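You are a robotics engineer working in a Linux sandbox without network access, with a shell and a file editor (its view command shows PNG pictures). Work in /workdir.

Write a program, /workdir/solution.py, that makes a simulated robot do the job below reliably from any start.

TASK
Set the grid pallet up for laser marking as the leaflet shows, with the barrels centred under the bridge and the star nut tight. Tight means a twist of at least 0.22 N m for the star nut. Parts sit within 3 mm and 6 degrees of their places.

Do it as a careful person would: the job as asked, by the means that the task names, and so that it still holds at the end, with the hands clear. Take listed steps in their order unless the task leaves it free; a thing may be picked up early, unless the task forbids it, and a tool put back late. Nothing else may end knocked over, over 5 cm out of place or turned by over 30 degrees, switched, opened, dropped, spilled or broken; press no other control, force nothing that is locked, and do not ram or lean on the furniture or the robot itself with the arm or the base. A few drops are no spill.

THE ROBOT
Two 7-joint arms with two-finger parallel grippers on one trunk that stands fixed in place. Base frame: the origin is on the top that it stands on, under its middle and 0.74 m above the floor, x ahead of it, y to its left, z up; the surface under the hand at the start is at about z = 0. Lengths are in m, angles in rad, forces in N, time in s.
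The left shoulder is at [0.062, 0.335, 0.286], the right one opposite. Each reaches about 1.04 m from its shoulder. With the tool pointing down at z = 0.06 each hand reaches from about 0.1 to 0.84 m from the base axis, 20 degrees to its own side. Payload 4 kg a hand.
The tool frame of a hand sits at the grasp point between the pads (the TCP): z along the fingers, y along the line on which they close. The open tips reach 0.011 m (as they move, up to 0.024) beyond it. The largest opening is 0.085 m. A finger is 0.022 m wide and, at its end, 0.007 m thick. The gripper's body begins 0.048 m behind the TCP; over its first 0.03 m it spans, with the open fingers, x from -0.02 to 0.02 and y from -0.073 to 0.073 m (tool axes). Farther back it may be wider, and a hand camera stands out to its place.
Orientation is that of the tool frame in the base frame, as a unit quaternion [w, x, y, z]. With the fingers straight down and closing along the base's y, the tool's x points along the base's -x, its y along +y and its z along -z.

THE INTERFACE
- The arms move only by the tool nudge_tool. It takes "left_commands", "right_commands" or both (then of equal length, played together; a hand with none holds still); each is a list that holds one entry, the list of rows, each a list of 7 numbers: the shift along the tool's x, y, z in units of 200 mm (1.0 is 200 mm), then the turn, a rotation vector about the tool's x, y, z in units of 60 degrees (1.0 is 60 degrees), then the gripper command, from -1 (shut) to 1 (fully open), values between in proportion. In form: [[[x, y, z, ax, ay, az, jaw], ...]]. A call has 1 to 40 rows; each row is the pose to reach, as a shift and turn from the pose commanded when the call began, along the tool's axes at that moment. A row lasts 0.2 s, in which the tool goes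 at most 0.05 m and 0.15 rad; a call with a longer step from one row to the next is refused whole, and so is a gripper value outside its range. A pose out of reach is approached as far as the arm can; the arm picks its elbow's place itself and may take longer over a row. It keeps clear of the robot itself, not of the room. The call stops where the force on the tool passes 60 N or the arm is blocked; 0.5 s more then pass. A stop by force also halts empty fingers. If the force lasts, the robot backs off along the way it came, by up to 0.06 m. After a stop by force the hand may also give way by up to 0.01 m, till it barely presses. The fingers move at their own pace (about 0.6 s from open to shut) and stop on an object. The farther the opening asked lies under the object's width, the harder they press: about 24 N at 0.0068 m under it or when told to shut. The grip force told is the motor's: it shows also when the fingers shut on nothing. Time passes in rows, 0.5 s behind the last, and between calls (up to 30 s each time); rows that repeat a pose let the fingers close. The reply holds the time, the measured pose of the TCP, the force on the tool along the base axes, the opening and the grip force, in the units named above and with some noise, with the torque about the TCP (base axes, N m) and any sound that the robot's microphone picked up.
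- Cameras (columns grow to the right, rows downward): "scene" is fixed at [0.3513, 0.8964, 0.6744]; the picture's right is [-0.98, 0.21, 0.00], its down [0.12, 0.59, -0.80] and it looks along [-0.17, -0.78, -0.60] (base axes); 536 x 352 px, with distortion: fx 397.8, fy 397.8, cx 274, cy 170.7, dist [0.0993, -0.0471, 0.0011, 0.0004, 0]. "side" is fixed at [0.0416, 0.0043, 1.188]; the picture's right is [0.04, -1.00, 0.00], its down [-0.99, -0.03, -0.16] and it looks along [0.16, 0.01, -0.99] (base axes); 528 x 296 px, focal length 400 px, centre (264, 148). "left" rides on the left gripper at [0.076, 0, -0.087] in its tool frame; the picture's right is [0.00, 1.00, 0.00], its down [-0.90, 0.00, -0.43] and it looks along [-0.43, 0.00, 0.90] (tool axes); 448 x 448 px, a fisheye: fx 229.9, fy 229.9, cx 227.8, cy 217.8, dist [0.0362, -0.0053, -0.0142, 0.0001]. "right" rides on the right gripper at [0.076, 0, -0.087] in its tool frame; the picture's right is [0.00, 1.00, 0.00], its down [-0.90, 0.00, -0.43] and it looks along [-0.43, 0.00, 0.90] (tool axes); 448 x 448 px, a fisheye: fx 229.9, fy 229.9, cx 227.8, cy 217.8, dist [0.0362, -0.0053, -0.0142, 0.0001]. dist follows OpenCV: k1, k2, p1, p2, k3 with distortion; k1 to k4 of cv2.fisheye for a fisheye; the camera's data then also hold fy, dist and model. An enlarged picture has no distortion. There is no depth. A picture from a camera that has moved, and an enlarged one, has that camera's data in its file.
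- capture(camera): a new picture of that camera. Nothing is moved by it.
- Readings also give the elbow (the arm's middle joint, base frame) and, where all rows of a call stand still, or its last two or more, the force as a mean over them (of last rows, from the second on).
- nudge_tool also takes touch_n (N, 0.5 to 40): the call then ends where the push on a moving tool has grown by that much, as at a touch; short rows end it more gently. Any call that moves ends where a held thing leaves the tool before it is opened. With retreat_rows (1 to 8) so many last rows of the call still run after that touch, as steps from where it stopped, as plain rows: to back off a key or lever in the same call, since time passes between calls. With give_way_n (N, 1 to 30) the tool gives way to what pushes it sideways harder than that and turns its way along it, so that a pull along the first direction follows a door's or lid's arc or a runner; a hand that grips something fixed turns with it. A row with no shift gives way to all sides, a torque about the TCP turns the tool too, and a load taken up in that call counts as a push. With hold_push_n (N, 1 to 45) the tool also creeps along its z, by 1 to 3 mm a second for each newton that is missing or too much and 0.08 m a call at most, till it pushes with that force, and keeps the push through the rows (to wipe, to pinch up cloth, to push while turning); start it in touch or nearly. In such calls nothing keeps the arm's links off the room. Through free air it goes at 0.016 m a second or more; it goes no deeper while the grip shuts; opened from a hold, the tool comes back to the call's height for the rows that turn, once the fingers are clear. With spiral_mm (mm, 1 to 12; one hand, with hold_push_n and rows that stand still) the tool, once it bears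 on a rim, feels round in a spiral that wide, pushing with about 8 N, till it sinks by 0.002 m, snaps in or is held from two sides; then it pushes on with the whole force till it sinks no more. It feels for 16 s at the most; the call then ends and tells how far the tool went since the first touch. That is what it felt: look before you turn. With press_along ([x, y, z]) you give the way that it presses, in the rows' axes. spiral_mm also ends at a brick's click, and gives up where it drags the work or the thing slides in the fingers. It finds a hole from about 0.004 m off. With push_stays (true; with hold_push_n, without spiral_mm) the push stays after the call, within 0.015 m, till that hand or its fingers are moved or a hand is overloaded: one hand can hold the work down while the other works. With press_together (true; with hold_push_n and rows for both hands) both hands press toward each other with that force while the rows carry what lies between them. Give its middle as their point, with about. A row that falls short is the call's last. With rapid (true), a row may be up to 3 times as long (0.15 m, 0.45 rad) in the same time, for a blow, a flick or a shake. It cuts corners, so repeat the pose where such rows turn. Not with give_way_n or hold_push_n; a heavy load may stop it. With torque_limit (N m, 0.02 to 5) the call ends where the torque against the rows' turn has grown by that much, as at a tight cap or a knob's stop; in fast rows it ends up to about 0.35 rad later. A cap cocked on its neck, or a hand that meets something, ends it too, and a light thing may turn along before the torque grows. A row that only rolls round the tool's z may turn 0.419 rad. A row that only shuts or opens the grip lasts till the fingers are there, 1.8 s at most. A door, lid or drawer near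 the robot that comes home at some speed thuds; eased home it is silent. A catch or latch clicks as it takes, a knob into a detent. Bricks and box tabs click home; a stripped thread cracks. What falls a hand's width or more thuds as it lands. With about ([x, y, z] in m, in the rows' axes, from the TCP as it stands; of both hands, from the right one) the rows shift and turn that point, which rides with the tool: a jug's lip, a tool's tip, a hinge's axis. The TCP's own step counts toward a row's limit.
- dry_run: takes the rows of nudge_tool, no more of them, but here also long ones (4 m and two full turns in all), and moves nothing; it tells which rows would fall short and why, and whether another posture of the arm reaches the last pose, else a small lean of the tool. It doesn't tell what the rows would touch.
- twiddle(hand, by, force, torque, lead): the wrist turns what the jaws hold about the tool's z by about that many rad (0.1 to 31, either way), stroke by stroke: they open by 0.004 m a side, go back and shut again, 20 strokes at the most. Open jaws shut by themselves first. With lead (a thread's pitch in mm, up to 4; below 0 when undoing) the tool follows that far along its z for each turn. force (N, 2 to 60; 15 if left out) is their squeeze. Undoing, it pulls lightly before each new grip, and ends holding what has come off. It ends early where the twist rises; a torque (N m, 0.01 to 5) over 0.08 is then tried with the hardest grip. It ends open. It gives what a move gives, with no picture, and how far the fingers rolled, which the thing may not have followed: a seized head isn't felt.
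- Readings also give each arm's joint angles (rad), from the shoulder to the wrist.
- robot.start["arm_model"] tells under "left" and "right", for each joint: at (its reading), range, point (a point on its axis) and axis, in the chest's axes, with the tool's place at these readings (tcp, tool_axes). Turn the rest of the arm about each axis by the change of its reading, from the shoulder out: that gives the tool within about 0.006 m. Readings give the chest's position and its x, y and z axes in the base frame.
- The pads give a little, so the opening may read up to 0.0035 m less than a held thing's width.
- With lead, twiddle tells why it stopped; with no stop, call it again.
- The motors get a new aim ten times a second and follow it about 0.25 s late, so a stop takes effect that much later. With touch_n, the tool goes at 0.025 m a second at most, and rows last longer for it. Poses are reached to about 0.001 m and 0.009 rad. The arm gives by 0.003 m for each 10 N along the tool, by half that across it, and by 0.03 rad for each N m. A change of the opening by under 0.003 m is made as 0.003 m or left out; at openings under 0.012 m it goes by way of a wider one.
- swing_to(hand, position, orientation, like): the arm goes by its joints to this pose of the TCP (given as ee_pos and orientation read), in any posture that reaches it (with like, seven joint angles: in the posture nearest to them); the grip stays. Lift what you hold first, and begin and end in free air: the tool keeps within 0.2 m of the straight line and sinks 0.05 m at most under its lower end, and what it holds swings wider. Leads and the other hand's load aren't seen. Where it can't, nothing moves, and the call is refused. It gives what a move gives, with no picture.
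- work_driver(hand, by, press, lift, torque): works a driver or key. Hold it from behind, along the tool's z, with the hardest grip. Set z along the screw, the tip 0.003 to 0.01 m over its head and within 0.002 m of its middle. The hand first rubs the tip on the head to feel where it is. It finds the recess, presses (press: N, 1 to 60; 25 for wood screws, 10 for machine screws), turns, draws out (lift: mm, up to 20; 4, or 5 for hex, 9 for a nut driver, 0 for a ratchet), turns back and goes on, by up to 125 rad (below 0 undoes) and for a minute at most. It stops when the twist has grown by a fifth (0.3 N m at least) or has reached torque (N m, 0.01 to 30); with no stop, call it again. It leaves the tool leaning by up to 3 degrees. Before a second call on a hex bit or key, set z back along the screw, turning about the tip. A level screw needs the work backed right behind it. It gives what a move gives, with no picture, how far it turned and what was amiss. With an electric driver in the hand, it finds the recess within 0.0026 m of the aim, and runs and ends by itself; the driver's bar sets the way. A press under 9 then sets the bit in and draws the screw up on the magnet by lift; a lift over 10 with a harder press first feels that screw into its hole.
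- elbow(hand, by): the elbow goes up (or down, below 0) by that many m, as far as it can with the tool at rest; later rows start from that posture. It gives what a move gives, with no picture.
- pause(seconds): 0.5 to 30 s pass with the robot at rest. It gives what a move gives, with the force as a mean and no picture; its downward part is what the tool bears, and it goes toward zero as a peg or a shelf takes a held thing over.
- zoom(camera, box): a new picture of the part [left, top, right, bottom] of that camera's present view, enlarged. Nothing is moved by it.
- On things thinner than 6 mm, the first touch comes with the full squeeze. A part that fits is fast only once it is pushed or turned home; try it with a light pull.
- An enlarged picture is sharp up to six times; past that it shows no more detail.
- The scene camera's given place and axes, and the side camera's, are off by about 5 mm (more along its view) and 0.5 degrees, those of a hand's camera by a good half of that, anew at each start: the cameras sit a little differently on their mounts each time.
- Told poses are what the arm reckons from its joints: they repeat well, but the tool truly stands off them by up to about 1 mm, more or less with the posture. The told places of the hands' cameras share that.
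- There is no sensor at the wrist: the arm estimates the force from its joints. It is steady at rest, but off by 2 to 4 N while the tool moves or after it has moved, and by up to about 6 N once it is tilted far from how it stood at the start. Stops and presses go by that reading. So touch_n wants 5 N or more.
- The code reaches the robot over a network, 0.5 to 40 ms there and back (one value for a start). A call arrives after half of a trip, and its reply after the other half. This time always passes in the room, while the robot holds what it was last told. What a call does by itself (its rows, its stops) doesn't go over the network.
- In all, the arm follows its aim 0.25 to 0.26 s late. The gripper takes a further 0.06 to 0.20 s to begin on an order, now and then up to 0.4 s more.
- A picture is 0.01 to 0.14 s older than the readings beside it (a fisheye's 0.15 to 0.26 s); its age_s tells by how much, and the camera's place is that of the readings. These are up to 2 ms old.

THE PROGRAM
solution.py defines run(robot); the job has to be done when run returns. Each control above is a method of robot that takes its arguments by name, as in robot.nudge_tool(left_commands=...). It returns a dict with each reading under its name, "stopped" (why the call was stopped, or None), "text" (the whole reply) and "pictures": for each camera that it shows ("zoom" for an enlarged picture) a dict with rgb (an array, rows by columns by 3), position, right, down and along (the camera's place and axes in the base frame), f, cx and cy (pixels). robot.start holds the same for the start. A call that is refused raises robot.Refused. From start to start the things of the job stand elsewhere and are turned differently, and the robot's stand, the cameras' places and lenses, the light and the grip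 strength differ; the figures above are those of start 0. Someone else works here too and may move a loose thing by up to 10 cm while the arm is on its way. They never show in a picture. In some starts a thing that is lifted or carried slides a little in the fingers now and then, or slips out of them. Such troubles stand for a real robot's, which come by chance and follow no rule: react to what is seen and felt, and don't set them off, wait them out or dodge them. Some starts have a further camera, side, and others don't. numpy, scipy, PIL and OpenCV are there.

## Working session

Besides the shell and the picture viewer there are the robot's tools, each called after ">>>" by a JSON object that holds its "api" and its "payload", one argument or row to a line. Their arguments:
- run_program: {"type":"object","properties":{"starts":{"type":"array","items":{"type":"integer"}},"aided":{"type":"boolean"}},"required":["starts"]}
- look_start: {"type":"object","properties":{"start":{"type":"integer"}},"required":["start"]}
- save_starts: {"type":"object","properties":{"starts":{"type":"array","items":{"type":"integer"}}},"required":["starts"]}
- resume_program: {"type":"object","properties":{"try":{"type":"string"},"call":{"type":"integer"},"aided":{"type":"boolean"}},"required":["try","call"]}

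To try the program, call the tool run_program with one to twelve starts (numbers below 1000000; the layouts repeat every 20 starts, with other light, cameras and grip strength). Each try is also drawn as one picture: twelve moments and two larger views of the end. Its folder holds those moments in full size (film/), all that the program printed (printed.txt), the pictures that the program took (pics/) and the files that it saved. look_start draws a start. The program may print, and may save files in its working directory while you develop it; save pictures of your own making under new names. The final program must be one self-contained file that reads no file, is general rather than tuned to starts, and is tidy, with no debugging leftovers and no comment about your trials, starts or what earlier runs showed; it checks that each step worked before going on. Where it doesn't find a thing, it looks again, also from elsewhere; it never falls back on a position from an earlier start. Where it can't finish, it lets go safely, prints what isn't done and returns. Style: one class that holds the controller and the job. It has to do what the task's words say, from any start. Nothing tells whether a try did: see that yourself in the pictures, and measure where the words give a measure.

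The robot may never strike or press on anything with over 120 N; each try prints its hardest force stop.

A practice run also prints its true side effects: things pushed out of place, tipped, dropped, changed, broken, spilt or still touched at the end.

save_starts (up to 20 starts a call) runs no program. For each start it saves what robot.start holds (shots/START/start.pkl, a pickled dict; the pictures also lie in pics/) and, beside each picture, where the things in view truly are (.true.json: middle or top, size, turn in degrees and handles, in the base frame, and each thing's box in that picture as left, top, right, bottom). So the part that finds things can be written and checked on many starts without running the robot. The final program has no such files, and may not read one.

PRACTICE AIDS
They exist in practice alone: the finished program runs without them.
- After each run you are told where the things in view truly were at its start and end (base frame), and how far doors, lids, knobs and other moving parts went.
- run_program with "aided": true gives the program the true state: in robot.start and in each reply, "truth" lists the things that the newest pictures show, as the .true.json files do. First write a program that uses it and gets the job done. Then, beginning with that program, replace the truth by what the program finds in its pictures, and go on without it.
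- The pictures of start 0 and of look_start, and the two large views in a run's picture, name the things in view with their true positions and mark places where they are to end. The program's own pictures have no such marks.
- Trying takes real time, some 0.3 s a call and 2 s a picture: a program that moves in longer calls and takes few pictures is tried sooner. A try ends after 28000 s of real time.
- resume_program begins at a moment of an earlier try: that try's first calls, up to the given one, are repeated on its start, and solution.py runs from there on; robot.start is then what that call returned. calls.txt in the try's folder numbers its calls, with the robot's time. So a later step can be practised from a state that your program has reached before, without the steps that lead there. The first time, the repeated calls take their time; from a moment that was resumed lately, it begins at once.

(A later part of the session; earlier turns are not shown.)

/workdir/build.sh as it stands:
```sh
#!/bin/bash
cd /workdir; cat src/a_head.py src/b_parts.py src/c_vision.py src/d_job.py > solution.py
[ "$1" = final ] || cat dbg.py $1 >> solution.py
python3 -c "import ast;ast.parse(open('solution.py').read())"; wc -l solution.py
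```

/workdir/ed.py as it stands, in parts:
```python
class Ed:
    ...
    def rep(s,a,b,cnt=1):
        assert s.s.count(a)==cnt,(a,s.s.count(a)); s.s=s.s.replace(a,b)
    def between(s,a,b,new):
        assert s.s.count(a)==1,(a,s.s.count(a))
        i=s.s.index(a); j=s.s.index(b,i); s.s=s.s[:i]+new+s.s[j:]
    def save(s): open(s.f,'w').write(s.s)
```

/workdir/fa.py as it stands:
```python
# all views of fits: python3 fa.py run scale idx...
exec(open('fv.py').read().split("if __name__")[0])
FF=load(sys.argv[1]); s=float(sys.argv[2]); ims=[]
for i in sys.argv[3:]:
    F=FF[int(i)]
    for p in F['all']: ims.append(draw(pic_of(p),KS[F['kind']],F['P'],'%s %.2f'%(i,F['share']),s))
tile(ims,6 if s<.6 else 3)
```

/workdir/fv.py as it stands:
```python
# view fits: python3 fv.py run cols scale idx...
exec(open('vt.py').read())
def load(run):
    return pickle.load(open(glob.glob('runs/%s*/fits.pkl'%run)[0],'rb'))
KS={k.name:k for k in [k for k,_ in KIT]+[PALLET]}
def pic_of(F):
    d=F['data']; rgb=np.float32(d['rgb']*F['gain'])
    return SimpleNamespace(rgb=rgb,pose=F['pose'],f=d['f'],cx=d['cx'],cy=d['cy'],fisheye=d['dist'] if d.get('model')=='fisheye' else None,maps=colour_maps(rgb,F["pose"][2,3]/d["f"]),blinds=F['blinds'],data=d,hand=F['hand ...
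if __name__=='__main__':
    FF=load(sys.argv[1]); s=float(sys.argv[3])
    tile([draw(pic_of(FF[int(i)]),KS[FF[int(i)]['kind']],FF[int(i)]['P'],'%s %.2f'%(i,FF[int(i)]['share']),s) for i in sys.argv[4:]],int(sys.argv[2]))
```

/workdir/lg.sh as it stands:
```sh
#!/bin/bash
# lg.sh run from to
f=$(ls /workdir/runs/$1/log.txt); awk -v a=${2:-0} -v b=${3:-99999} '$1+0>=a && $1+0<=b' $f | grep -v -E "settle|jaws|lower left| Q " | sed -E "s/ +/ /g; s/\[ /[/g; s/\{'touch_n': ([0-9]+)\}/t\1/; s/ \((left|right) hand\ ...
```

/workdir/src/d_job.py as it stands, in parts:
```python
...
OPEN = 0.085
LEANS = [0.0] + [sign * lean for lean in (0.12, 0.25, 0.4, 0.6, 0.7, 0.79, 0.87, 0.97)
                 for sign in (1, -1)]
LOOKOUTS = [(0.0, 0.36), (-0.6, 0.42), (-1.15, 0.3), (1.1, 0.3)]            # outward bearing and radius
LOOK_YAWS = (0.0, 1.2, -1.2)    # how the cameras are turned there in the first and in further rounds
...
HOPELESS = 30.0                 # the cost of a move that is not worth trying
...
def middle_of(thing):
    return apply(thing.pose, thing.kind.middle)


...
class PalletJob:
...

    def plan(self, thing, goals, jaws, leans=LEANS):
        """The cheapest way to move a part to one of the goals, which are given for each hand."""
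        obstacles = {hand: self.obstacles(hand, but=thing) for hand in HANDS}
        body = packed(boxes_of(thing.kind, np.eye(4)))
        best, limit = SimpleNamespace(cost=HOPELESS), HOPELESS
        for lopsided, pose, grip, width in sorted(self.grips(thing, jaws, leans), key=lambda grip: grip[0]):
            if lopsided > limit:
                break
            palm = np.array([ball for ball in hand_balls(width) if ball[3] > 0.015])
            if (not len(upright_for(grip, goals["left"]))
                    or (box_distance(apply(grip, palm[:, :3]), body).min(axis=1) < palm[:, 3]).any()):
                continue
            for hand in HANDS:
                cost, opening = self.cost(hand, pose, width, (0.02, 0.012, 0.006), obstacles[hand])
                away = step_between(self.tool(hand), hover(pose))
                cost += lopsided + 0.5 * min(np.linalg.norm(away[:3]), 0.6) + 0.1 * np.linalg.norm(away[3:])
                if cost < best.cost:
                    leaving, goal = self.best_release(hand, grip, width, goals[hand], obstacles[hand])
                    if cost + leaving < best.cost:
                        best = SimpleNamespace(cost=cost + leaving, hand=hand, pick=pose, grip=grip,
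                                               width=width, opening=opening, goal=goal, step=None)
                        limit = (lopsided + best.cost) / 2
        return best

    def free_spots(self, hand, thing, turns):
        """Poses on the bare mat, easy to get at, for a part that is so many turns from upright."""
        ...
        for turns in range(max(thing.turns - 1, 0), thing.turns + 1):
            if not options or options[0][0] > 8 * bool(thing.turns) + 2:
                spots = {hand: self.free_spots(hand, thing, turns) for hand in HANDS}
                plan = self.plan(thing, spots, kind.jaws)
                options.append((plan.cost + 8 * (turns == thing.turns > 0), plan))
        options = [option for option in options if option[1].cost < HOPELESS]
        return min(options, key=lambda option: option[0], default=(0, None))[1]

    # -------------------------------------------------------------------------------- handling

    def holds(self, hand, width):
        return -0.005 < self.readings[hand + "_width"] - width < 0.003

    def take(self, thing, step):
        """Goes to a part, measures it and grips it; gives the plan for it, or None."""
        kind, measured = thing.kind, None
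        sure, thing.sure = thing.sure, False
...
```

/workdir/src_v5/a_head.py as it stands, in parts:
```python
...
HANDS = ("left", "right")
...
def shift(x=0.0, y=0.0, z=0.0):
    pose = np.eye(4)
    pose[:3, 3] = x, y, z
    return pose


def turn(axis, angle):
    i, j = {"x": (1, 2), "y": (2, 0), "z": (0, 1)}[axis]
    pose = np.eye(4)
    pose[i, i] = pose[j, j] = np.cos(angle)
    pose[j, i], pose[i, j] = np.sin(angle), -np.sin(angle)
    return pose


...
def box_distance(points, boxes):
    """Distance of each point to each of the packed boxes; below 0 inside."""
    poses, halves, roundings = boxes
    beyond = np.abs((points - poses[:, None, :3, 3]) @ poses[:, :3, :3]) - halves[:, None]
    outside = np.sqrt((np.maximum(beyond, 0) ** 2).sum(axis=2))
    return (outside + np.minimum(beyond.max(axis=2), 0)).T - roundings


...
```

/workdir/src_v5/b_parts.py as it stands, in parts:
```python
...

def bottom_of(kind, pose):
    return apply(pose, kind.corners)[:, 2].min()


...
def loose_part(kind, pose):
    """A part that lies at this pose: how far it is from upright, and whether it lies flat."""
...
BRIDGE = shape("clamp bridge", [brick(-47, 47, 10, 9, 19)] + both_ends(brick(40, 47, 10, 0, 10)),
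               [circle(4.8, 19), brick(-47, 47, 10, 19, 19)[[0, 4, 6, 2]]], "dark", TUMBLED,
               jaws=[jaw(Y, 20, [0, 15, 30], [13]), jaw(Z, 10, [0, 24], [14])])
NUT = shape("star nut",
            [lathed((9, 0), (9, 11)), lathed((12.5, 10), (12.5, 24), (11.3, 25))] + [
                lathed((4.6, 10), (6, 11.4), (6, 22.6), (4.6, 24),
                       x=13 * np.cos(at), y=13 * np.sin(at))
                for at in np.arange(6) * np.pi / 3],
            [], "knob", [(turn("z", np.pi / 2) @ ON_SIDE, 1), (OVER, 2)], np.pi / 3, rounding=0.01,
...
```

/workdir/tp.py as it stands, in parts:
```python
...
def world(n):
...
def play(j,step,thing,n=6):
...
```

```bash
cd /workdir && grep -n "free_spots\|\.plan(\|upright_for\|kind.same\|\.turns" src/*.py x_*.py dbg.py | cut -c1-170
```

```text
src/b_parts.py:88:    poses = pose @ kind.same
src/b_parts.py:97:    return SimpleNamespace(kind=kind, pose=pose, turns=kind.turns[rest], flat=flat,
src/d_job.py:49:def upright_for(grip, goals):
src/d_job.py:545:            spots = [spot for spot in way.spots if thing.turns or spot[2] == way.spots[0][2]]
src/d_job.py:563:        for goal in upright_for(grip, goals):
src/d_job.py:580:            if (not len(upright_for(grip, goals["left"]))
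src/d_job.py:595:    def free_spots(self, hand, thing, turns):
src/d_job.py:605:        if turns == thing.turns > 0:        # the hand leans best across the line from its shoulder
src/d_job.py:607:        return np.vstack([shift(*spot[:2]) @ turn("z", yaw) @ rest @ kind.same for yaw in yaws
src/d_job.py:608:                          for rest, left in zip(kind.rests, kind.turns) if left == turns])
src/d_job.py:613:        if thing.flat and not thing.turns:
src/d_job.py:614:            plan = self.plan(thing, {hand: self.pallet[hand] @ step.place @ kind.same for hand in HANDS},
src/d_job.py:618:        for turns in range(max(thing.turns - 1, 0), thing.turns + 1):
src/d_job.py:619:            if not options or options[0][0] > 8 * bool(thing.turns) + 2:
src/d_job.py:620:                spots = {hand: self.free_spots(hand, thing, turns) for hand in HANDS}
src/d_job.py:621:                plan = self.plan(thing, spots, kind.jaws)
src/d_job.py:622:                options.append((plan.cost + 8 * (turns == thing.turns > 0), plan))
src/d_job.py:737:        spots = self.free_spots(hand, thing, thing.turns)
src/d_job.py:792:        return (not thing.turns and np.hypot(*miss[:2]) < 0.0023 and abs(miss[2]) < 0.004
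dbg.py:51:def _parts(s): return ' '.join('%s%s%s'%(x.kind.name.split()[-1][:2],np.int32(middle_of(x)*1e3),'' if not x.turns and x.flat else 'T%d%s'%(x.turns,'' if x.flat 
```

```bash
cd /workdir && python3 - <<'E'
from ed import Ed
e=Ed('src/b_parts.py')
e.rep('''    return SimpleNamespace(kind=kind, pose=pose, turns=kind.turns[rest], flat=flat,
                           placed=False, sure=False)
''','''    return SimpleNamespace(kind=kind, pose=pose, rest=kind.rests[rest], turns=kind.turns[rest],
                           flat=flat, placed=False, sure=False)
''')
e.rep('''def bottom_of(kind, pose):''','''def variants(kind, poses):
    """All poses in which a part looks as it does in one of these."""
    return np.vstack([pose @ kind.same for pose in poses])


def bottom_of(kind, pose):''')
e.save()
e=Ed('src/d_job.py')
e.rep('''    def plan(self, thing, goals, jaws, leans=LEANS):
        """The cheapest way to move a part to one of the goals, which are given for each hand."""
        obstacles = {hand: self.obstacles(hand, but=thing) for hand in HANDS}
        body''','''    def plan(self, thing, goals, obstacles, jaws, leans=LEANS):
        """The cheapest way to move a part to one of the goals; goals and obstacles are for each hand."""
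        goals = {hand: variants(thing.kind, goals[hand]) for hand in HANDS}
        body''')
e.between('    def free_spots(self, hand, thing, turns):','    # -------------------------------------------------------------------------------- handling','''    def free_spots(self, hand, thing, rest):
        """Poses for a part to rest so on the bare mat, where it is easy to get at, turned all round."""
        points = np.array([(x, self.centre[1] + y, 0.015)
                           for x in np.arange(0.12, 0.53, 0.02) for y in np.arange(-0.46, 0.47, 0.02)])
        room = box_distance(points, self.obstacles(hand, but=thing)).min(axis=1) - max(thing.kind.half)
        reach = np.abs(np.hypot(*(points - self.shoulder[hand])[:, :2].T) - 0.44)
        merit = (np.minimum(room, 0.06) - np.maximum(reach - 0.14, 0)
                 - 0.05 * np.hypot(*(points - middle_of(thing))[:, :2].T))
        spot = shift(*points[merit.argmax(), :2])
        return [spot @ turn("z", yaw) @ rest for yaw in np.arange(16) * np.pi / 8]

    def next_move(self, thing, step):
        """The plan that takes a part to its place, or else to the mat, nearer to upright if it can."""
        kind, options = thing.kind, []
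        obstacles = {hand: self.obstacles(hand, but=thing) for hand in HANDS}
        nearer = {hand: self.free_spots(hand, thing, kind.rests[max(thing.turns - 1, 0)]) for hand in HANDS}
        if thing.flat and not thing.turns:
            plan = self.plan(thing, {hand: [self.pallet[hand] @ step.place] for hand in HANDS},
                             obstacles, kind.jaws[:1], LEANS[:1] if kind is NUT else LEANS)
            plan.step = step
            options.append((plan.cost - 4 * step.tries, plan))
        if not options or options[0][0] > 2:
            plan = self.plan(thing, nearer, obstacles, kind.jaws)
            options.append((plan.cost, plan))
        if thing.turns and options[0][0] > 8:       # it may first go where the turn comes easier
            spots = np.vstack([self.free_spots(hand, thing, thing.rest)[::2] for hand in HANDS])
            onward = np.array([self.plan(loose_part(kind, spot), nearer, obstacles, kind.jaws,
                                         STEEP_LEANS).cost for spot in spots])
            easy = dict.fromkeys(HANDS, spots[onward < onward.min() + 1])
            plan = self.plan(thing, easy, obstacles, kind.jaws)
            options.append((plan.cost + onward.min() + 2, plan))
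        options = [option for option in options if option[1].cost < HOPELESS]
        return min(options, key=lambda option: option[0], default=(0, None))[1]

''')
e.rep('''LEANS = [0.0] + [sign * lean for lean in (0.12, 0.25, 0.4, 0.6, 0.7, 0.79, 0.87, 0.97)
                 for sign in (1, -1)]
''','''STEEP_LEANS = [0.6, -0.6, 0.79, -0.79, 0.97, -0.97]         # of the hand, for a quarter turn of a part
LEANS = [0.0, 0.12, -0.12, 0.25, -0.25, 0.4, -0.4, 0.7, -0.7, 0.87, -0.87, *STEEP_LEANS]
''')
e.rep("spots = self.free_spots(hand, thing, thing.turns)","spots = variants(thing.kind, self.free_spots(hand, thing, thing.rest))")
e.save()
E
cat > tp4.py <<'E'
exec(open('tp.py').read().split("if __name__")[0])
j,steps,T=world(7)
for s in steps[:9]:
    l=[t for t in j.things if t.kind is s.kind and not t.placed]
    if l: vars(l[0]).update(vars(loose_part(s.kind,j.pallet['left']@s.place))); l[0].placed=True
th=[t for t in j.things if t.kind is BRIDGE][0]
for yaw in (0,np.pi,np.pi/2):
    vars(th).update(vars(loose_part(BRIDGE,shift(.16,-.062)@turn('z',yaw)@BRIDGE.rests[1])))
    print(play(j,steps[9],th))
E
time python3 tp4.py; (OMP_NUM_THREADS=1 timeout 3000 python3 -u tp2.py 0 260 > o2.txt 2>&1 &)
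```

```text
 Dl:4.1 l-0.87>0.70(2s) l:0.7
 Dl:0.3(14s) Dl:4.5 l0.70>-0.87 l:0.6
 Dr:5.4 l0.87>-0.70 l:0.7
real	0m20.475s
user	0m20.358s
sys	0m0.104s
```

```bash
cd /workdir && ./build.sh && cat x_slip.py && sleep 420; wc -l o2.txt; grep -E "LOOP|NOPLAN|Error" o2.txt
```

```text
1567 solution.py

def run(robot):
    j=PalletJob(_R(robot)); _J[0]=j
    rng=np.random.default_rng(int(abs(robot.start['left_ee_pos'][0])*1e4)+int(robot.start['pictures']['left']['rgb'].sum()))
    PROB={'locating pin':.2,'vee block':.4,'plate nest':.4,'blank tag':.5,'sensor barrel':.45,'clamp bridge':.5,'star nut':.5}
    done=set(); tr0=PalletJob.travel; f0=PalletJob.follow; st={'armed':False}
    sd0=PalletJob.set_down
    def set_down(s,hand,goal,step=None):
        st['armed']=step is not None and id(step) not in done and rng.random()<PROB[s.held.kind.name]
        if step is not None: done.add(id(step))
        return sd0(s,hand,goal,step)
    def travel(s,hand,goal):
        st['in']=st['armed'] and s.held is not None and s.held.hand==hand; return tr0(s,hand,goal)
    def follow(s,hand,poses,**o):
        if not(st['armed'] and s.held and s.held.hand==hand and sys._getframe(1).f_code.co_name=='travel'): return f0(s,hand,poses,**o)
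        st['armed']=False; n=len(poses); k=int(min(rng.integers(max(n//3,2),n+2),n-1))
        if k>30: f0(s,hand,poses[:k-20]); poses=poses[k-20:]; k=20
        tool=s.tool(hand); P=(list(poses)+[poses[-1]]*2)[:k+2]
        rows=[[*(step_between(tool,p)/np.repeat([.2,np.pi/3],3)).tolist(),-1 if i<k-1 else 1] for i,p in enumerate(P)]
        s.call('nudge_tool',**{hand+'_commands':[rows]}); s.set_jaws(hand,0.0)
        _log('INJECT',s.held.kind.name,'row',k,'of',n); return False
    PalletJob.set_down=set_down; PalletJob.follow=follow
    try: j.run()
    except Exception:
        import traceback; traceback.print_exc(file=_sys.stdout)
    _dump()
sys=_sys
115 o2.txt
 64 ng pin rest 1 [120  10] NOPLAN
```

>>> {"api": "run_program", "payload": {
  "starts": [227,240,241,242,243,244,245,246,247,248,249,250]
}}

```text
start 227: the program ran to its end; ended at 868 s after 405 calls; force stops 0; side effects: none; picture: runs/033_start227/film.png
truly, at the start (base frame, m): locating pin middle [0.309, 0.173, 0.015], turned 19.0 degrees; locating pin middle [0.137, 0.354, 0.015], turned 156.0 degrees; locating pin middle [0.334, 0.264, 0.015], turned 72.0 degrees; locating pin middle [0.259, 0.153, 0.015], turned -112.0 degrees; sensor barrel middle [0.29, -0.347, 0.018], turned -90.0 degrees; sensor barrel middle [0.29, -0.399, 0.018], turned -90.0 degrees; plate nest middle [0.39, 0.321, 0.013], turned 88.0 degrees; vee block middle [0.555, 0.308, 0.014], turned -80.0 degrees; blank tag middle [0.29, -0.253, 0.016], turned -90.0 degrees; clamp bridge middle [0.454, -0.431, 0.01], turned -13.0 degrees; star nut middle [0.179, -0.264, 0.013], turned 17.0 degrees; leaflet middle [0.583, -0.064, 0.133], turned -102.0 degrees
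truly, at the end (base frame, m): sensor barrel middle [0.39, -0.01, 0.052], turned -90.0 degrees; sensor barrel middle [0.391, -0.07, 0.052], turned -90.0 degrees; plate nest middle [0.31, 0.02, 0.033], turned 90.0 degrees; vee block middle [0.39, -0.04, 0.034], turned 90.0 degrees; blank tag middle [0.31, 0.02, 0.044], turned -90.0 degrees; clamp bridge middle [0.389, -0.039, 0.061], turned 90.0 degrees; star nut middle [0.39, -0.04, 0.083], turned -132.0 degrees

start 240: the program ran to its end; ended at 800 s after 373 calls; force stops 0; side effects: none; picture: runs/033_start240/film.png
truly, at the start (base frame, m): locating pin middle [0.221, 0.047, 0.015], turned -160.0 degrees; locating pin middle [0.436, 0.275, 0.015], turned 73.0 degrees; locating pin middle [0.163, 0.281, 0.015], turned 158.0 degrees; locating pin middle [0.208, 0.235, 0.015], turned 168.0 degrees; sensor barrel middle [0.29, -0.347, 0.018], turned -90.0 degrees; sensor barrel middle [0.29, -0.399, 0.018], turned -90.0 degrees; plate nest middle [0.236, 0.137, 0.013], turned -140.0 degrees; vee block middle [0.378, 0.402, 0.014], turned -146.0 degrees; blank tag middle [0.293, -0.259, 0.016], turned -87.0 degrees; clamp bridge middle [0.457, -0.39, 0.01], turned -16.0 degrees; star nut middle [0.146, -0.192, 0.013], turned 39.0 degrees; leaflet middle [0.608, -0.025, 0.133], turned -92.0 degrees
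truly, at the end (base frame, m): locating pin middle [0.39, 0.02, 0.023], turned -56.0 degrees; locating pin middle [0.39, -0.1, 0.023], turned -32.0 degrees; locating pin middle [0.31, 0.06, 0.023], turned -146.0 degrees; locating pin middle [0.31, -0.02, 0.023], turned -90.0 degrees; sensor barrel middle [0.39, -0.011, 0.052], turned -90.0 degrees; sensor barrel middle [0.39, -0.071, 0.052], turned -90.0 degrees; plate nest middle [0.31, 0.02, 0.033], turned -90.0 degrees; vee block middle [0.391, -0.041, 0.034], turned 90.0 degrees; blank tag middle [0.31, 0.02, 0.044], turned -90.0 degrees; clamp bridge middle [0.39, -0.039, 0.061], turned 90.0 degrees; star nut middle [0.39, -0.04, 0.083], turned 169.0 degrees

start 241: the program ran to its end; ended at 875 s after 426 calls; force stops 0; side effects: none; picture: runs/033_start241/film.png
truly, at the start (base frame, m): locating pin middle [0.206, 0.264, 0.015], turned -1.0 degrees; locating pin middle [0.143, 0.051, 0.015], turned -96.0 degrees; locating pin middle [0.235, 0.11, 0.015], turned -45.0 degrees; locating pin middle [0.344, 0.23, 0.015], turned -105.0 degrees; sensor barrel middle [0.29, -0.347, 0.018], turned -90.0 degrees; sensor barrel middle [0.29, -0.399, 0.018], turned -90.0 degrees; plate nest middle [0.4, 0.477, 0.013], turned 84.0 degrees; vee block middle [0.478, 0.333, 0.014], turned 25.0 degrees; blank tag middle [0.29, -0.253, 0.016], turned -90.0 degrees; clamp bridge middle [0.21, -0.1, 0.01], turned -99.0 degrees; star nut middle [0.515, -0.38, 0.013], turned 163.0 degrees; leaflet middle [0.606, 0.023, 0.133], turned -84.0 degrees
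truly, at the end (base frame, m): locating pin middle [0.31, 0.06, 0.023], turned 10.0 degrees; sensor barrel middle [0.39, -0.01, 0.052], turned -90.0 degrees; sensor barrel middle [0.39, -0.07, 0.052], turned -90.0 degrees; plate nest middle [0.31, 0.019, 0.033], turned 90.0 degrees; vee block middle [0.39, -0.04, 0.034], turned -90.0 degrees; blank tag middle [0.31, 0.019, 0.044], turned -90.0 degrees; clamp bridge middle [0.39, -0.041, 0.061], turned 90.0 degrees; star nut middle [0.39, -0.04, 0.083], turned 168.0 degrees

start 242: the program ran to its end; ended at 871 s after 435 calls; force stops 0; side effects: none; picture: runs/033_start242/film.png
truly, at the start (base frame, m): locating pin middle [0.259, 0.314, 0.015], turned 152.0 degrees; locating pin middle [0.158, 0.28, 0.015], turned -84.0 degrees; locating pin middle [0.1, 0.041, 0.015], turned 85.0 degrees; locating pin middle [0.423, 0.021, 0.015], turned -77.0 degrees; sensor barrel middle [0.24, -0.397, 0.018], turned -90.0 degrees; sensor barrel middle [0.24, -0.449, 0.018], turned -90.0 degrees; plate nest middle [0.354, 0.176, 0.013], turned -64.0 degrees; vee block middle [0.485, 0.318, 0.014], turned -168.0 degrees; blank tag middle [0.235, -0.313, 0.016], turned -91.0 degrees; clamp bridge middle [0.354, -0.513, 0.01], turned -48.0 degrees; star nut middle [0.257, -0.567, 0.013], turned 76.0 degrees; leaflet middle [0.562, -0.078, 0.133], turned -92.0 degrees
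truly, at the end (base frame, m): sensor barrel middle [0.34, -0.061, 0.052], turned -90.0 degrees; sensor barrel middle [0.34, -0.121, 0.052], turned -90.0 degrees; plate nest middle [0.26, -0.03, 0.033], turned 90.0 degrees; vee block middle [0.339, -0.091, 0.034], turned 90.0 degrees; blank tag middle [0.26, -0.03, 0.044], turned -90.0 degrees; clamp bridge middle [0.339, -0.09, 0.062], turned 90.0 degrees; star nut middle [0.34, -0.09, 0.083], turned -63.0 degrees

start 243: the program ran to its end; ended at 783 s after 367 calls; force stops 0; side effects: none; picture: runs/033_start243/film.png
truly, at the start (base frame, m): locating pin middle [0.383, 0.249, 0.015], turned -160.0 degrees; locating pin middle [0.119, 0.452, 0.015], turned -119.0 degrees; locating pin middle [0.307, 0.509, 0.015], turned -27.0 degrees; locating pin middle [0.259, 0.319, 0.015], turned 68.0 degrees; sensor barrel middle [0.24, -0.297, 0.018], turned -90.0 degrees; sensor barrel middle [0.24, -0.349, 0.018], turned -90.0 degrees; plate nest middle [0.501, 0.417, 0.013], turned 51.0 degrees; vee block middle [0.009, 0.179, 0.014], turned 130.0 degrees; blank tag middle [0.243, -0.203, 0.016], turned -93.0 degrees; clamp bridge middle [0.463, -0.279, 0.01], turned -66.0 degrees; star nut middle [0.397, -0.184, 0.013], turned -143.0 degrees; leaflet middle [0.547, 0.018, 0.133], turned -87.0 degrees
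truly, at the end (base frame, m): locating pin middle [0.34, -0.05, 0.023], turned -171.0 degrees; locating pin middle [0.26, 0.11, 0.023], turned 123.0 degrees; locating pin middle [0.26, 0.03, 0.023], turned -124.0 degrees; sensor barrel middle [0.34, 0.041, 0.052], turned -90.0 degrees; sensor barrel middle [0.34, -0.019, 0.052], turned -90.0 degrees; plate nest middle [0.259, 0.07, 0.033], turned -90.0 degrees; vee block middle [0.34, 0.011, 0.034], turned -90.0 degrees; blank tag middle [0.26, 0.07, 0.044], turned -90.0 degrees; clamp bridge middle [0.34, 0.011, 0.062], turned 90.0 degrees; star nut middle [0.34, 0.01, 0.084], turned 130.0 degrees

start 244: the program ran to its end; ended at 789 s after 375 calls; force stops 0; side effects: none; picture: runs/033_start244/film.png
truly, at the start (base frame, m): locating pin middle [0.273, 0.055, 0.015], turned -17.0 degrees; locating pin middle [0.422, 0.149, 0.015], turned 48.0 degrees; locating pin middle [0.421, 0.111, 0.015], turned -90.0 degrees; locating pin middle [0.202, 0.06, 0.015], turned 31.0 degrees; sensor barrel middle [0.29, -0.447, 0.018], turned -90.0 degrees; sensor barrel middle [0.29, -0.499, 0.018], turned -90.0 degrees; plate nest middle [0.371, 0.287, 0.013], turned -167.0 degrees; vee block middle [0.068, 0.188, 0.014], turned 15.0 degrees; blank tag middle [0.286, -0.359, 0.016], turned -89.0 degrees; clamp bridge middle [0.488, -0.356, 0.01], turned 19.0 degrees; star nut middle [0.077, -0.133, 0.013], turned -111.0 degrees; leaflet middle [0.563, -0.011, 0.133], turned -89.0 degrees
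truly, at the end (base frame, m): locating pin middle [0.31, -0.04, 0.023], turned 36.0 degrees; locating pin middle [0.39, -0.2, 0.023], turned -101.0 degrees; sensor barrel middle [0.39, -0.11, 0.052], turned -90.0 degrees; sensor barrel middle [0.39, -0.17, 0.052], turned -90.0 degrees; plate nest middle [0.31, -0.081, 0.033], turned 90.0 degrees; vee block middle [0.389, -0.14, 0.034], turned 90.0 degrees; blank tag middle [0.31, -0.081, 0.044], turned -90.0 degrees; clamp bridge middle [0.389, -0.139, 0.061], turned 90.0 degrees; star nut middle [0.39, -0.14, 0.083], turned 46.0 degrees

start 245: the program ran to its end; ended at 753 s after 354 calls; force stops 0; side effects: none; picture: runs/033_start245/film.png
truly, at the start (base frame, m): locating pin middle [0.159, 0.211, 0.015], turned 159.0 degrees; locating pin middle [0.423, 0.171, 0.015], turned -138.0 degrees; locating pin middle [0.208, 0.379, 0.015], turned -129.0 degrees; locating pin middle [0.161, 0.122, 0.015], turned -19.0 degrees; sensor barrel middle [0.29, -0.347, 0.018], turned -90.0 degrees; sensor barrel middle [0.29, -0.399, 0.018], turned -90.0 degrees; plate nest middle [0.331, 0.253, 0.013], turned -106.0 degrees; vee block middle [0.47, 0.288, 0.014], turned -56.0 degrees; blank tag middle [0.289, -0.261, 0.016], turned -88.0 degrees; clamp bridge middle [0.192, -0.469, 0.01], turned -40.0 degrees; star nut middle [0.418, -0.25, 0.013], turned 52.0 degrees; leaflet middle [0.62, -0.057, 0.133], turned -91.0 degrees
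truly, at the end (base frame, m): locating pin middle [0.31, -0.02, 0.023], turned 169.0 degrees; locating pin middle [0.39, -0.1, 0.023], turned -127.0 degrees; locating pin middle [0.31, 0.06, 0.023], turned -141.0 degrees; locating pin middle [0.39, 0.02, 0.023], turned 81.0 degrees; sensor barrel middle [0.39, -0.01, 0.052], turned -90.0 degrees; sensor barrel middle [0.39, -0.07, 0.052], turned -90.0 degrees; plate nest middle [0.311, 0.02, 0.033], turned -90.0 degrees; vee block middle [0.39, -0.04, 0.034], turned 90.0 degrees; blank tag middle [0.31, 0.02, 0.044], turned -90.0 degrees; clamp bridge middle [0.39, -0.039, 0.061], turned 90.0 degrees; star nut middle [0.39, -0.04, 0.083], turned -144.0 degrees

start 246: the program ran to its end; ended at 742 s after 348 calls; force stops 0; side effects: none; picture: runs/033_start246/film.png
truly, at the start (base frame, m): locating pin middle [0.092, 0.254, 0.015], turned 105.0 degrees; locating pin middle [0.186, 0.164, 0.015], turned -37.0 degrees; locating pin middle [0.343, 0.235, 0.015], turned 97.0 degrees; locating pin middle [0.263, 0.138, 0.015], turned -45.0 degrees; sensor barrel middle [0.29, -0.297, 0.018], turned -90.0 degrees; sensor barrel middle [0.29, -0.349, 0.018], turned -90.0 degrees; plate nest middle [0.2, 0.501, 0.013], turned -142.0 degrees; vee block middle [0.445, 0.262, 0.014], turned -120.0 degrees; blank tag middle [0.29, -0.203, 0.016], turned -90.0 degrees; clamp bridge middle [0.457, -0.204, 0.01], turned 76.0 degrees; star nut middle [0.389, -0.38, 0.013], turned -62.0 degrees; leaflet middle [0.614, 0.02, 0.133], turned -90.0 degrees
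truly, at the end (base frame, m): locating pin middle [0.31, 0.11, 0.023], turned -108.0 degrees; locating pin middle [0.39, -0.05, 0.023], turned -49.0 degrees; locating pin middle [0.39, 0.07, 0.023], turned -164.0 degrees; sensor barrel middle [0.39, 0.04, 0.052], turned 90.0 degrees; sensor barrel middle [0.391, -0.02, 0.052], turned -90.0 degrees; plate nest middle [0.31, 0.069, 0.033], turned 90.0 degrees; vee block middle [0.391, 0.01, 0.034], turned 90.0 degrees; blank tag middle [0.31, 0.07, 0.044], turned -90.0 degrees; clamp bridge middle [0.389, 0.01, 0.061], turned 90.0 degrees; star nut middle [0.39, 0.01, 0.083], turned -71.0 degrees

start 247: the program ran to its end; ended at 787 s after 373 calls; force stops 0; side effects: none; picture: runs/033_start247/film.png
truly, at the start (base frame, m): locating pin middle [0.309, 0.173, 0.015], turned 19.0 degrees; locating pin middle [0.137, 0.354, 0.015], turned 156.0 degrees; locating pin middle [0.334, 0.264, 0.015], turned 72.0 degrees; locating pin middle [0.259, 0.153, 0.015], turned -112.0 degrees; sensor barrel middle [0.29, -0.347, 0.018], turned -90.0 degrees; sensor barrel middle [0.29, -0.399, 0.018], turned -90.0 degrees; plate nest middle [0.39, 0.321, 0.013], turned 88.0 degrees; vee block middle [0.555, 0.308, 0.014], turned -80.0 degrees; blank tag middle [0.29, -0.253, 0.016], turned -90.0 degrees; clamp bridge middle [0.454, -0.431, 0.01], turned -13.0 degrees; star nut middle [0.179, -0.264, 0.013], turned 17.0 degrees; leaflet middle [0.583, -0.064, 0.133], turned -102.0 degrees
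truly, at the end (base frame, m): locating pin middle [0.31, 0.06, 0.023], turned -80.0 degrees; locating pin middle [0.39, -0.1, 0.023], turned 82.0 degrees; sensor barrel middle [0.39, -0.011, 0.052], turned -90.0 degrees; sensor barrel middle [0.39, -0.071, 0.052], turned -90.0 degrees; plate nest middle [0.31, 0.02, 0.033], turned 90.0 degrees; vee block middle [0.39, -0.041, 0.034], turned 90.0 degrees; blank tag middle [0.311, 0.02, 0.044], turned -90.0 degrees; clamp bridge middle [0.39, -0.04, 0.061], turned 90.0 degrees; star nut middle [0.39, -0.04, 0.083], turned 170.0 degrees

start 248: the program ran to its end; ended at 751 s after 352 calls; force stops 0; side effects: none; picture: runs/033_start248/film.png
truly, at the start (base frame, m): locating pin middle [0.404, 0.279, 0.015], turned 91.0 degrees; locating pin middle [0.2, 0.188, 0.015], turned -125.0 degrees; locating pin middle [0.377, 0.33, 0.015], turned 127.0 degrees; locating pin middle [0.233, 0.055, 0.015], turned 163.0 degrees; sensor barrel middle [0.29, -0.247, 0.018], turned -90.0 degrees; sensor barrel middle [0.29, -0.299, 0.018], turned -90.0 degrees; plate nest middle [0.457, 0.421, 0.013], turned 122.0 degrees; vee block middle [0.596, 0.422, 0.014], turned 70.0 degrees; blank tag middle [0.29, -0.153, 0.016], turned -90.0 degrees; clamp bridge middle [0.232, -0.03, 0.01], turned 130.0 degrees; star nut middle [0.107, -0.218, 0.013], turned 82.0 degrees; leaflet middle [0.597, 0.022, 0.133], turned -92.0 degrees
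truly, at the end (base frame, m): locating pin middle [0.39, 0.0, 0.023], turned -11.0 degrees; locating pin middle [0.31, 0.08, 0.023], turned -1.0 degrees; locating pin middle [0.31, 0.16, 0.023], turned 31.0 degrees; locating pin middle [0.39, 0.12, 0.023], turned -97.0 degrees; sensor barrel middle [0.39, 0.09, 0.052], turned -90.0 degrees; sensor barrel middle [0.39, 0.03, 0.052], turned 90.0 degrees; plate nest middle [0.31, 0.12, 0.033], turned 90.0 degrees; vee block middle [0.391, 0.06, 0.034], turned 90.0 degrees; blank tag middle [0.31, 0.12, 0.044], turned -90.0 degrees; clamp bridge middle [0.39, 0.059, 0.061], turned 90.0 degrees; star nut middle [0.39, 0.06, 0.083], turned -74.0 degrees

start 249: the program ran to its end; ended at 830 s after 385 calls; force stops 0; side effects: none; picture: runs/033_start249/film.png
truly, at the start (base frame, m): locating pin middle [0.14, 0.352, 0.015], turned -58.0 degrees; locating pin middle [0.224, 0.116, 0.015], turned 49.0 degrees; locating pin middle [0.219, 0.231, 0.015], turned -36.0 degrees; locating pin middle [0.101, 0.197, 0.015], turned -116.0 degrees; sensor barrel middle [0.29, -0.347, 0.018], turned -90.0 degrees; sensor barrel middle [0.29, -0.399, 0.018], turned -90.0 degrees; plate nest middle [0.354, 0.218, 0.013], turned -71.0 degrees; vee block middle [0.39, 0.396, 0.014], turned -145.0 degrees; blank tag middle [0.29, -0.253, 0.016], turned -90.0 degrees; clamp bridge middle [0.349, -0.149, 0.011], turned -2.0 degrees; star nut middle [0.151, -0.138, 0.013], turned -136.0 degrees; leaflet middle [0.569, 0.066, 0.133], turned -92.0 degrees
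truly, at the end (base frame, m): sensor barrel middle [0.39, -0.011, 0.052], turned -90.0 degrees; sensor barrel middle [0.39, -0.071, 0.052], turned 90.0 degrees; plate nest middle [0.31, 0.02, 0.033], turned 90.0 degrees; vee block middle [0.389, -0.041, 0.034], turned 90.0 degrees; blank tag middle [0.31, 0.019, 0.044], turned -90.0 degrees; clamp bridge middle [0.389, -0.041, 0.061], turned 90.0 degrees; star nut middle [0.39, -0.04, 0.083], turned 107.0 degrees

start 250: the program ran to its end; ended at 772 s after 378 calls; force stops 0; side effects: none; picture: runs/033_start250/film.png
truly, at the start (base frame, m): locating pin middle [0.464, 0.339, 0.015], turned 174.0 degrees; locating pin middle [0.507, 0.491, 0.015], turned -166.0 degrees; locating pin middle [0.455, 0.292, 0.015], turned -143.0 degrees; locating pin middle [0.546, 0.37, 0.015], turned 121.0 degrees; sensor barrel middle [0.29, -0.247, 0.018], turned -90.0 degrees; sensor barrel middle [0.29, -0.299, 0.018], turned -90.0 degrees; plate nest middle [0.309, 0.33, 0.013], turned -104.0 degrees; vee block middle [0.339, 0.553, 0.014], turned 73.0 degrees; blank tag middle [0.293, -0.162, 0.016], turned -87.0 degrees; clamp bridge middle [0.15, -0.074, 0.01], turned -35.0 degrees; star nut middle [0.162, -0.282, 0.013], turned -32.0 degrees; leaflet middle [0.61, 0.037, 0.133], turned -86.0 degrees
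truly, at the end (base frame, m): locating pin middle [0.39, 0.12, 0.023], turned 97.0 degrees; locating pin middle [0.31, 0.16, 0.023], turned -177.0 degrees; locating pin middle [0.39, 0.0, 0.023], turned -153.0 degrees; locating pin middle [0.31, 0.08, 0.023], turned 109.0 degrees; sensor barrel middle [0.39, 0.089, 0.052], turned -90.0 degrees; sensor barrel middle [0.389, 0.029, 0.052], turned -90.0 degrees; plate nest middle [0.31, 0.12, 0.033], turned -90.0 degrees; vee block middle [0.391, 0.059, 0.034], turned 90.0 degrees; blank tag middle [0.31, 0.12, 0.044], turned -90.0 degrees; clamp bridge middle [0.39, 0.06, 0.061], turned 90.0 degrees; star nut middle [0.39, 0.06, 0.083], turned -132.0 degrees
```

```bash
cd /workdir; python3 sm.py 033 | cut -c1-700; wc -l o2.txt; grep -E "LOOP|NOPLAN|Error" o2.txt; awk '{n=0; for(i=1;i<=NF;i++) if($i ~ /^D?[lr]:/) n++; c[n]++} END{for(k in c) print k,c[k]}' o2.txt; grep -E "[lr]:(1[0-9]|2[0-9])\." o2.txt | cut -c1-160
```

```text
033_start227 put 11 elb 0.29 t 868.2 STOP@222 SLIP:pin@224 LOST:pin@225 loc.14 LOST:blo@335 loc.48 
033_start240 put 11 elb 0.24 t 799.7 SPIRAL@181 
033_start241 put 11 elb 0 t 874.7 STOP@192 TRAVEL:False@193 SLIP:pin@193 LOST:pin@194 loc.70 STOP@375 TRAVEL:False@377 SLIP:nes@377 LOST:nes@379 loc.73 
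033_start242 put 11 elb 0.36 t 871.1 LOST:blo@289 loc.57 
033_start243 put 11 elb 0.22 t 783.4 SPIRAL@248 
033_start244 put 11 elb 0.25 t 788.9 LOST:bri@448 loc.83 
033_start245 put 11 elb 0 t 752.7  
033_start246 put 11 elb 0.22 t 742.0  
033_start247 put 11 elb 0 t 787.0 UNWIND:Tru@254 
033_start248 put 11 elb 0 t 750.8 SPIRAL@261 
033_start249 put 11 elb 0.28 t 829.6 LOST:blo@263 loc.48 
033_start250 put 11 elb 0 t 771.8 DET@500 
260 o2.txt
 64 ng pin rest 1 [120  10] NOPLAN
0 1
1 46
2 112
3 60
4 40
5 1
```

```bash
cd /workdir && for a in "227 320 380" "242 275 340" "249 250 310" "244 435 490"; do set -- $a; echo == $1; ./lg.sh 033_start$1 $2 $3 | grep -v "pallet share" | grep -v "TRAVEL.*True" | grep -E "plan|LOST|locate|sought|x3|nudge|^ *[0-9.]+ fit" | awk '!/fit/ || /x3/ || NR<4' | head -9 | cut -c1-160; done; ./lg.sh 033_start250 490 540 | grep plan
```

```text
== 227
 329.2 fit#35 block share 0.84 step [-0.6 1.6 -0.1 0.4 0.1 -46.5] [555.4 307.6 13.9] yaw -80.3 tilt 0.0
 329.2 plan vee block FINAL cost 0.8 left lean -0.00>0.00 w 40 open 60 grip [-0. 0. 29.2] q7 -1.8 0.7 cpu 0.1
 331.1 nudge t8 -> row 10: TOUCH [559.9 308.3 44.7] F [-0.5, -1.3, 1.9] w 60.8 
 335.2 LOST vee block at [555.4 307.6 13.9]
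 363.1 locate#36 block at [603.4 329.6 14. ] share 0.48 [603.1 329.6 13.4] yaw -80.6 tilt 0.3
 363.1 fit#40 block x3 share 0.48 step [-0.4 0. -0.6 -1.6 3.9 -52.1] [603.1 329.6 13.4] yaw -80.6 tilt 0.2
 363.1 fit#44 block x3 share 0.36 step [1.4 2. -4.8 13.2 -32.2 -53.1] [604.8 331.6 9.2] yaw -80.6 tilt 178.0
 363.1 fit#48 block x3 share 0.24 step [4.1 7.5 3.1 10.4 -55.8 -53. ] [601.5 337.1 23.1] yaw -80.6 tilt 93.2
 363.1 sought bl[603 329 13] ne[392 320 13] ta[290 -253 15] nu[180 -
== 242
 279.2 fit#29 block share 0.83 step [-2.1 -0.4 -0.1 -0. -0.3 49.9] [483.9 317.6 13.9] yaw 12.2 tilt 0.0
 279.2 plan vee block FINAL cost 0.8 left lean -0.00>0.00 w 40 open 60 grip [0. 0. 29.2] q7 -0.2 0.6 cpu 0.1
 283.3 nudge t8 -> [484. 317.8 28.4] F [0.0, -0.1, 0.2] w 60.4 
 289.9 LOST vee block at [483.9 317.6 13.9]
 320.7 locate#30 block at [469.9 231.6 14. ] share 0.57 [469.9 232.1 13.8] yaw -176.2 tilt 2.5
 320.7 fit#34 block x3 share 0.57 step [-0. 0.6 -0.2 50.9 4.7 12.6] [469.9 232.2 13.8] yaw 3.8 tilt 2.9
 320.7 fit#38 block x3 share 0.39 step [0.4 -0.2 -6. 17.2 -28.2 -2.3] [470.3 231.4 8. ] yaw 3.0 tilt 178.1
 320.7 fit#42 block x3 share 0.28 step [2.7 -0.7 -3.7 -57.4 -2.1 -95.7] [476.6 228.9 16.3] yaw 3.8 tilt 86.7
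 320.7 sought bl[469 232 14] ne[356 176 13] ta[236 -313 15] nu[258 -
== 249
 255.0 fit#28 block share 0.82 step [-2.2 -0.2 -0.1 0.1 -0.1 13.7] [389.8 394.8 13.9] yaw 34.9 tilt 0.0
 255.0 plan vee block FINAL cost 1.1 left lean -0.00>0.00 w 40 open 60 grip [0. 0. 29.2] q7 -0.4 0.7 cpu 0.1
 256.9 nudge t8 -> [389.8 395.1 29.4] F [-0.9, -0.7, 2.1] w 60.5 
 263.8 LOST vee block at [389.8 394.8 13.9]
 294.0 locate#29 block at [463.8 358.8 14. ] share 0.48 [463.3 357.5 13.6] yaw -145.0 tilt 1.2
 294.0 fit#33 block x3 share 0.49 step [-0.5 -1.3 -0.5 2.3 1.4 14. ] [463.3 357.6 13.5] yaw 34.9 tilt 0.2
 294.0 fit#37 block x3 share 0.31 step [-3.9 0.7 -2.7 6. 0.8 15.2] [459.8 359.5 11.3] yaw 35.0 tilt 179.7
 294.0 fit#41 block x3 share 0.36 step [3.2 -0.5 -0.6 -20.5 -26.4 20.9] [465. 356.4 19.4] yaw 35.3 tilt 88.2
 294.0 sought bl[463 357 14] ne[356 217 13] ta[290 -254 15] nu[152 -
== 244
 435.7 fit#53 nk tag share 0.92 step [-0.3 0.4 -0.1 -8.2 2.6 3.7] [309.5 -78.8 44.3] yaw -89.5 tilt 0.5
 435.7 fit#54 nk tag share 0.93 step [-0.1 -0.1 -0.3 5. -4.2 0.7] [309.7 -79.3 44.2] yaw -89.6 tilt 0.6
 435.7 fit#55 nk tag share 0.95 step [0.3 -0.2 -0.5 4.1 1.6 0.2] [310.1 -79.4 44. ] yaw -89.7 tilt 0.3
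 435.7 fit#56 nk tag x3 share 0.94 step [-0.4 0.8 0.8 -0.6 -5.4 5.2] [309.8 -79.2 44.5] yaw -89.7 tilt 0.3
 435.7 fit#60 barrel x3 share 0.65 step [-0.4 0.2 -0.2 -0. 4.1 -1.7] [389.5 -168.5 53.7] yaw 0.0 tilt 0.2
 435.7 fit#64 barrel x3 share 0.73 step [-0.2 0.4 -0.4 0.4 1.1 -2.5] [389.5 -108.4 53.7] yaw 0.0 tilt 0.1
 435.7 plan clamp bridge FINAL cost 0.8 right lean -0.00>-0.00 w 20 open 40 grip [-0. 0. 30.8] q7 -0.4 -1.0 cpu 0.1
 443.1 plan clamp bridge FINAL cost 0.5 right lean -0.00>0.00 w 20 open 40 grip [0. -0. 30.8] q7 -0.4 -1.0 cpu 0.1
 445.2 nudge t8 -> row 7: TOUCH [488.6 -355.2 41.1] F [-0.9, -0.3, 2.9] w 40.3 
 500.1 plan star nut DETOUR [160. -237.] cost 1.0 left lean 0.12>0.12 w 34 open 54 grip [2. -0. 33.] q7 -0.8 -0.7 cpu 0.5
 505.8 plan star nut DETOUR [160. -237.] cost 1.1 left lean 0.12>0.12 w 34 open 54 grip [2. 0. 33.] q7 -0.8 -0.7 cpu 0.4
 527.1 plan star nut FINAL cost 0.2 left lean -0.00>0.00 w 34 open 54 grip [0. -0. 31.8] q7 -0.7 -0.2 cpu 0.1
 529.9 plan star nut FINAL cost 0.1 left lean -0.00>0.00 w 34 open 54 grip [0. 0. 31.8] q7 -0.7 -0.2 cpu 0.1
```

```bash
cd /workdir && ./lg.sh 033_start227 363 364 | grep -E "fit#3[789]"; ./lg.sh 033_start249 294 295 | grep -E "fit#3[012]"; python3 fa.py 033_start227 0.8 40 >/dev/null; cp m.png m1.png;  python3 fa.py 033_start249 0.8 33 > /dev/null; python3 -c "
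from PIL import Image
a=Image.open('m1.png');b=Image.open('m.png');c=Image.new('RGB',(max(a.width,b.width),a.height+b.height));c.paste(a,(0,0));c.paste(b,(0,a.height));c.save('m.png')"
```

```text
 363.1 fit#37 block share 0.46 step [-0.2 0.5 -0.1 -3.5 -0.3 -0.1] [602.9 330.1 13.3] yaw -80.6 tilt 0.4
 363.1 fit#38 block share 0.53 step [-0.1 -0.1 -0.2 0.7 -0.7 0.5] [602.9 329.5 13.2] yaw -80.5 tilt 0.2
 363.1 fit#39 block share 0.46 step [0.3 -0.3 -0. 2.3 0.3 -0.4] [603.3 329.3 13.4] yaw -80.6 tilt 0.2
 294.0 fit#30 block share 0.49 step [-0.1 0.2 -0.3 -2.7 2.6 -0.2] [463.2 357.7 13.1] yaw 34.9 tilt 0.2
 294.0 fit#31 block share 0.47 step [-0.4 -0.2 -0. 1.9 -1.3 2.3] [462.9 357.3 13.4] yaw 35.1 tilt 0.2
 294.0 fit#32 block share 0.50 step [0.3 -0.1 -0.3 1.3 0.5 -0.5] [463.6 357.4 13.2] yaw 34.9 tilt 0.2
```

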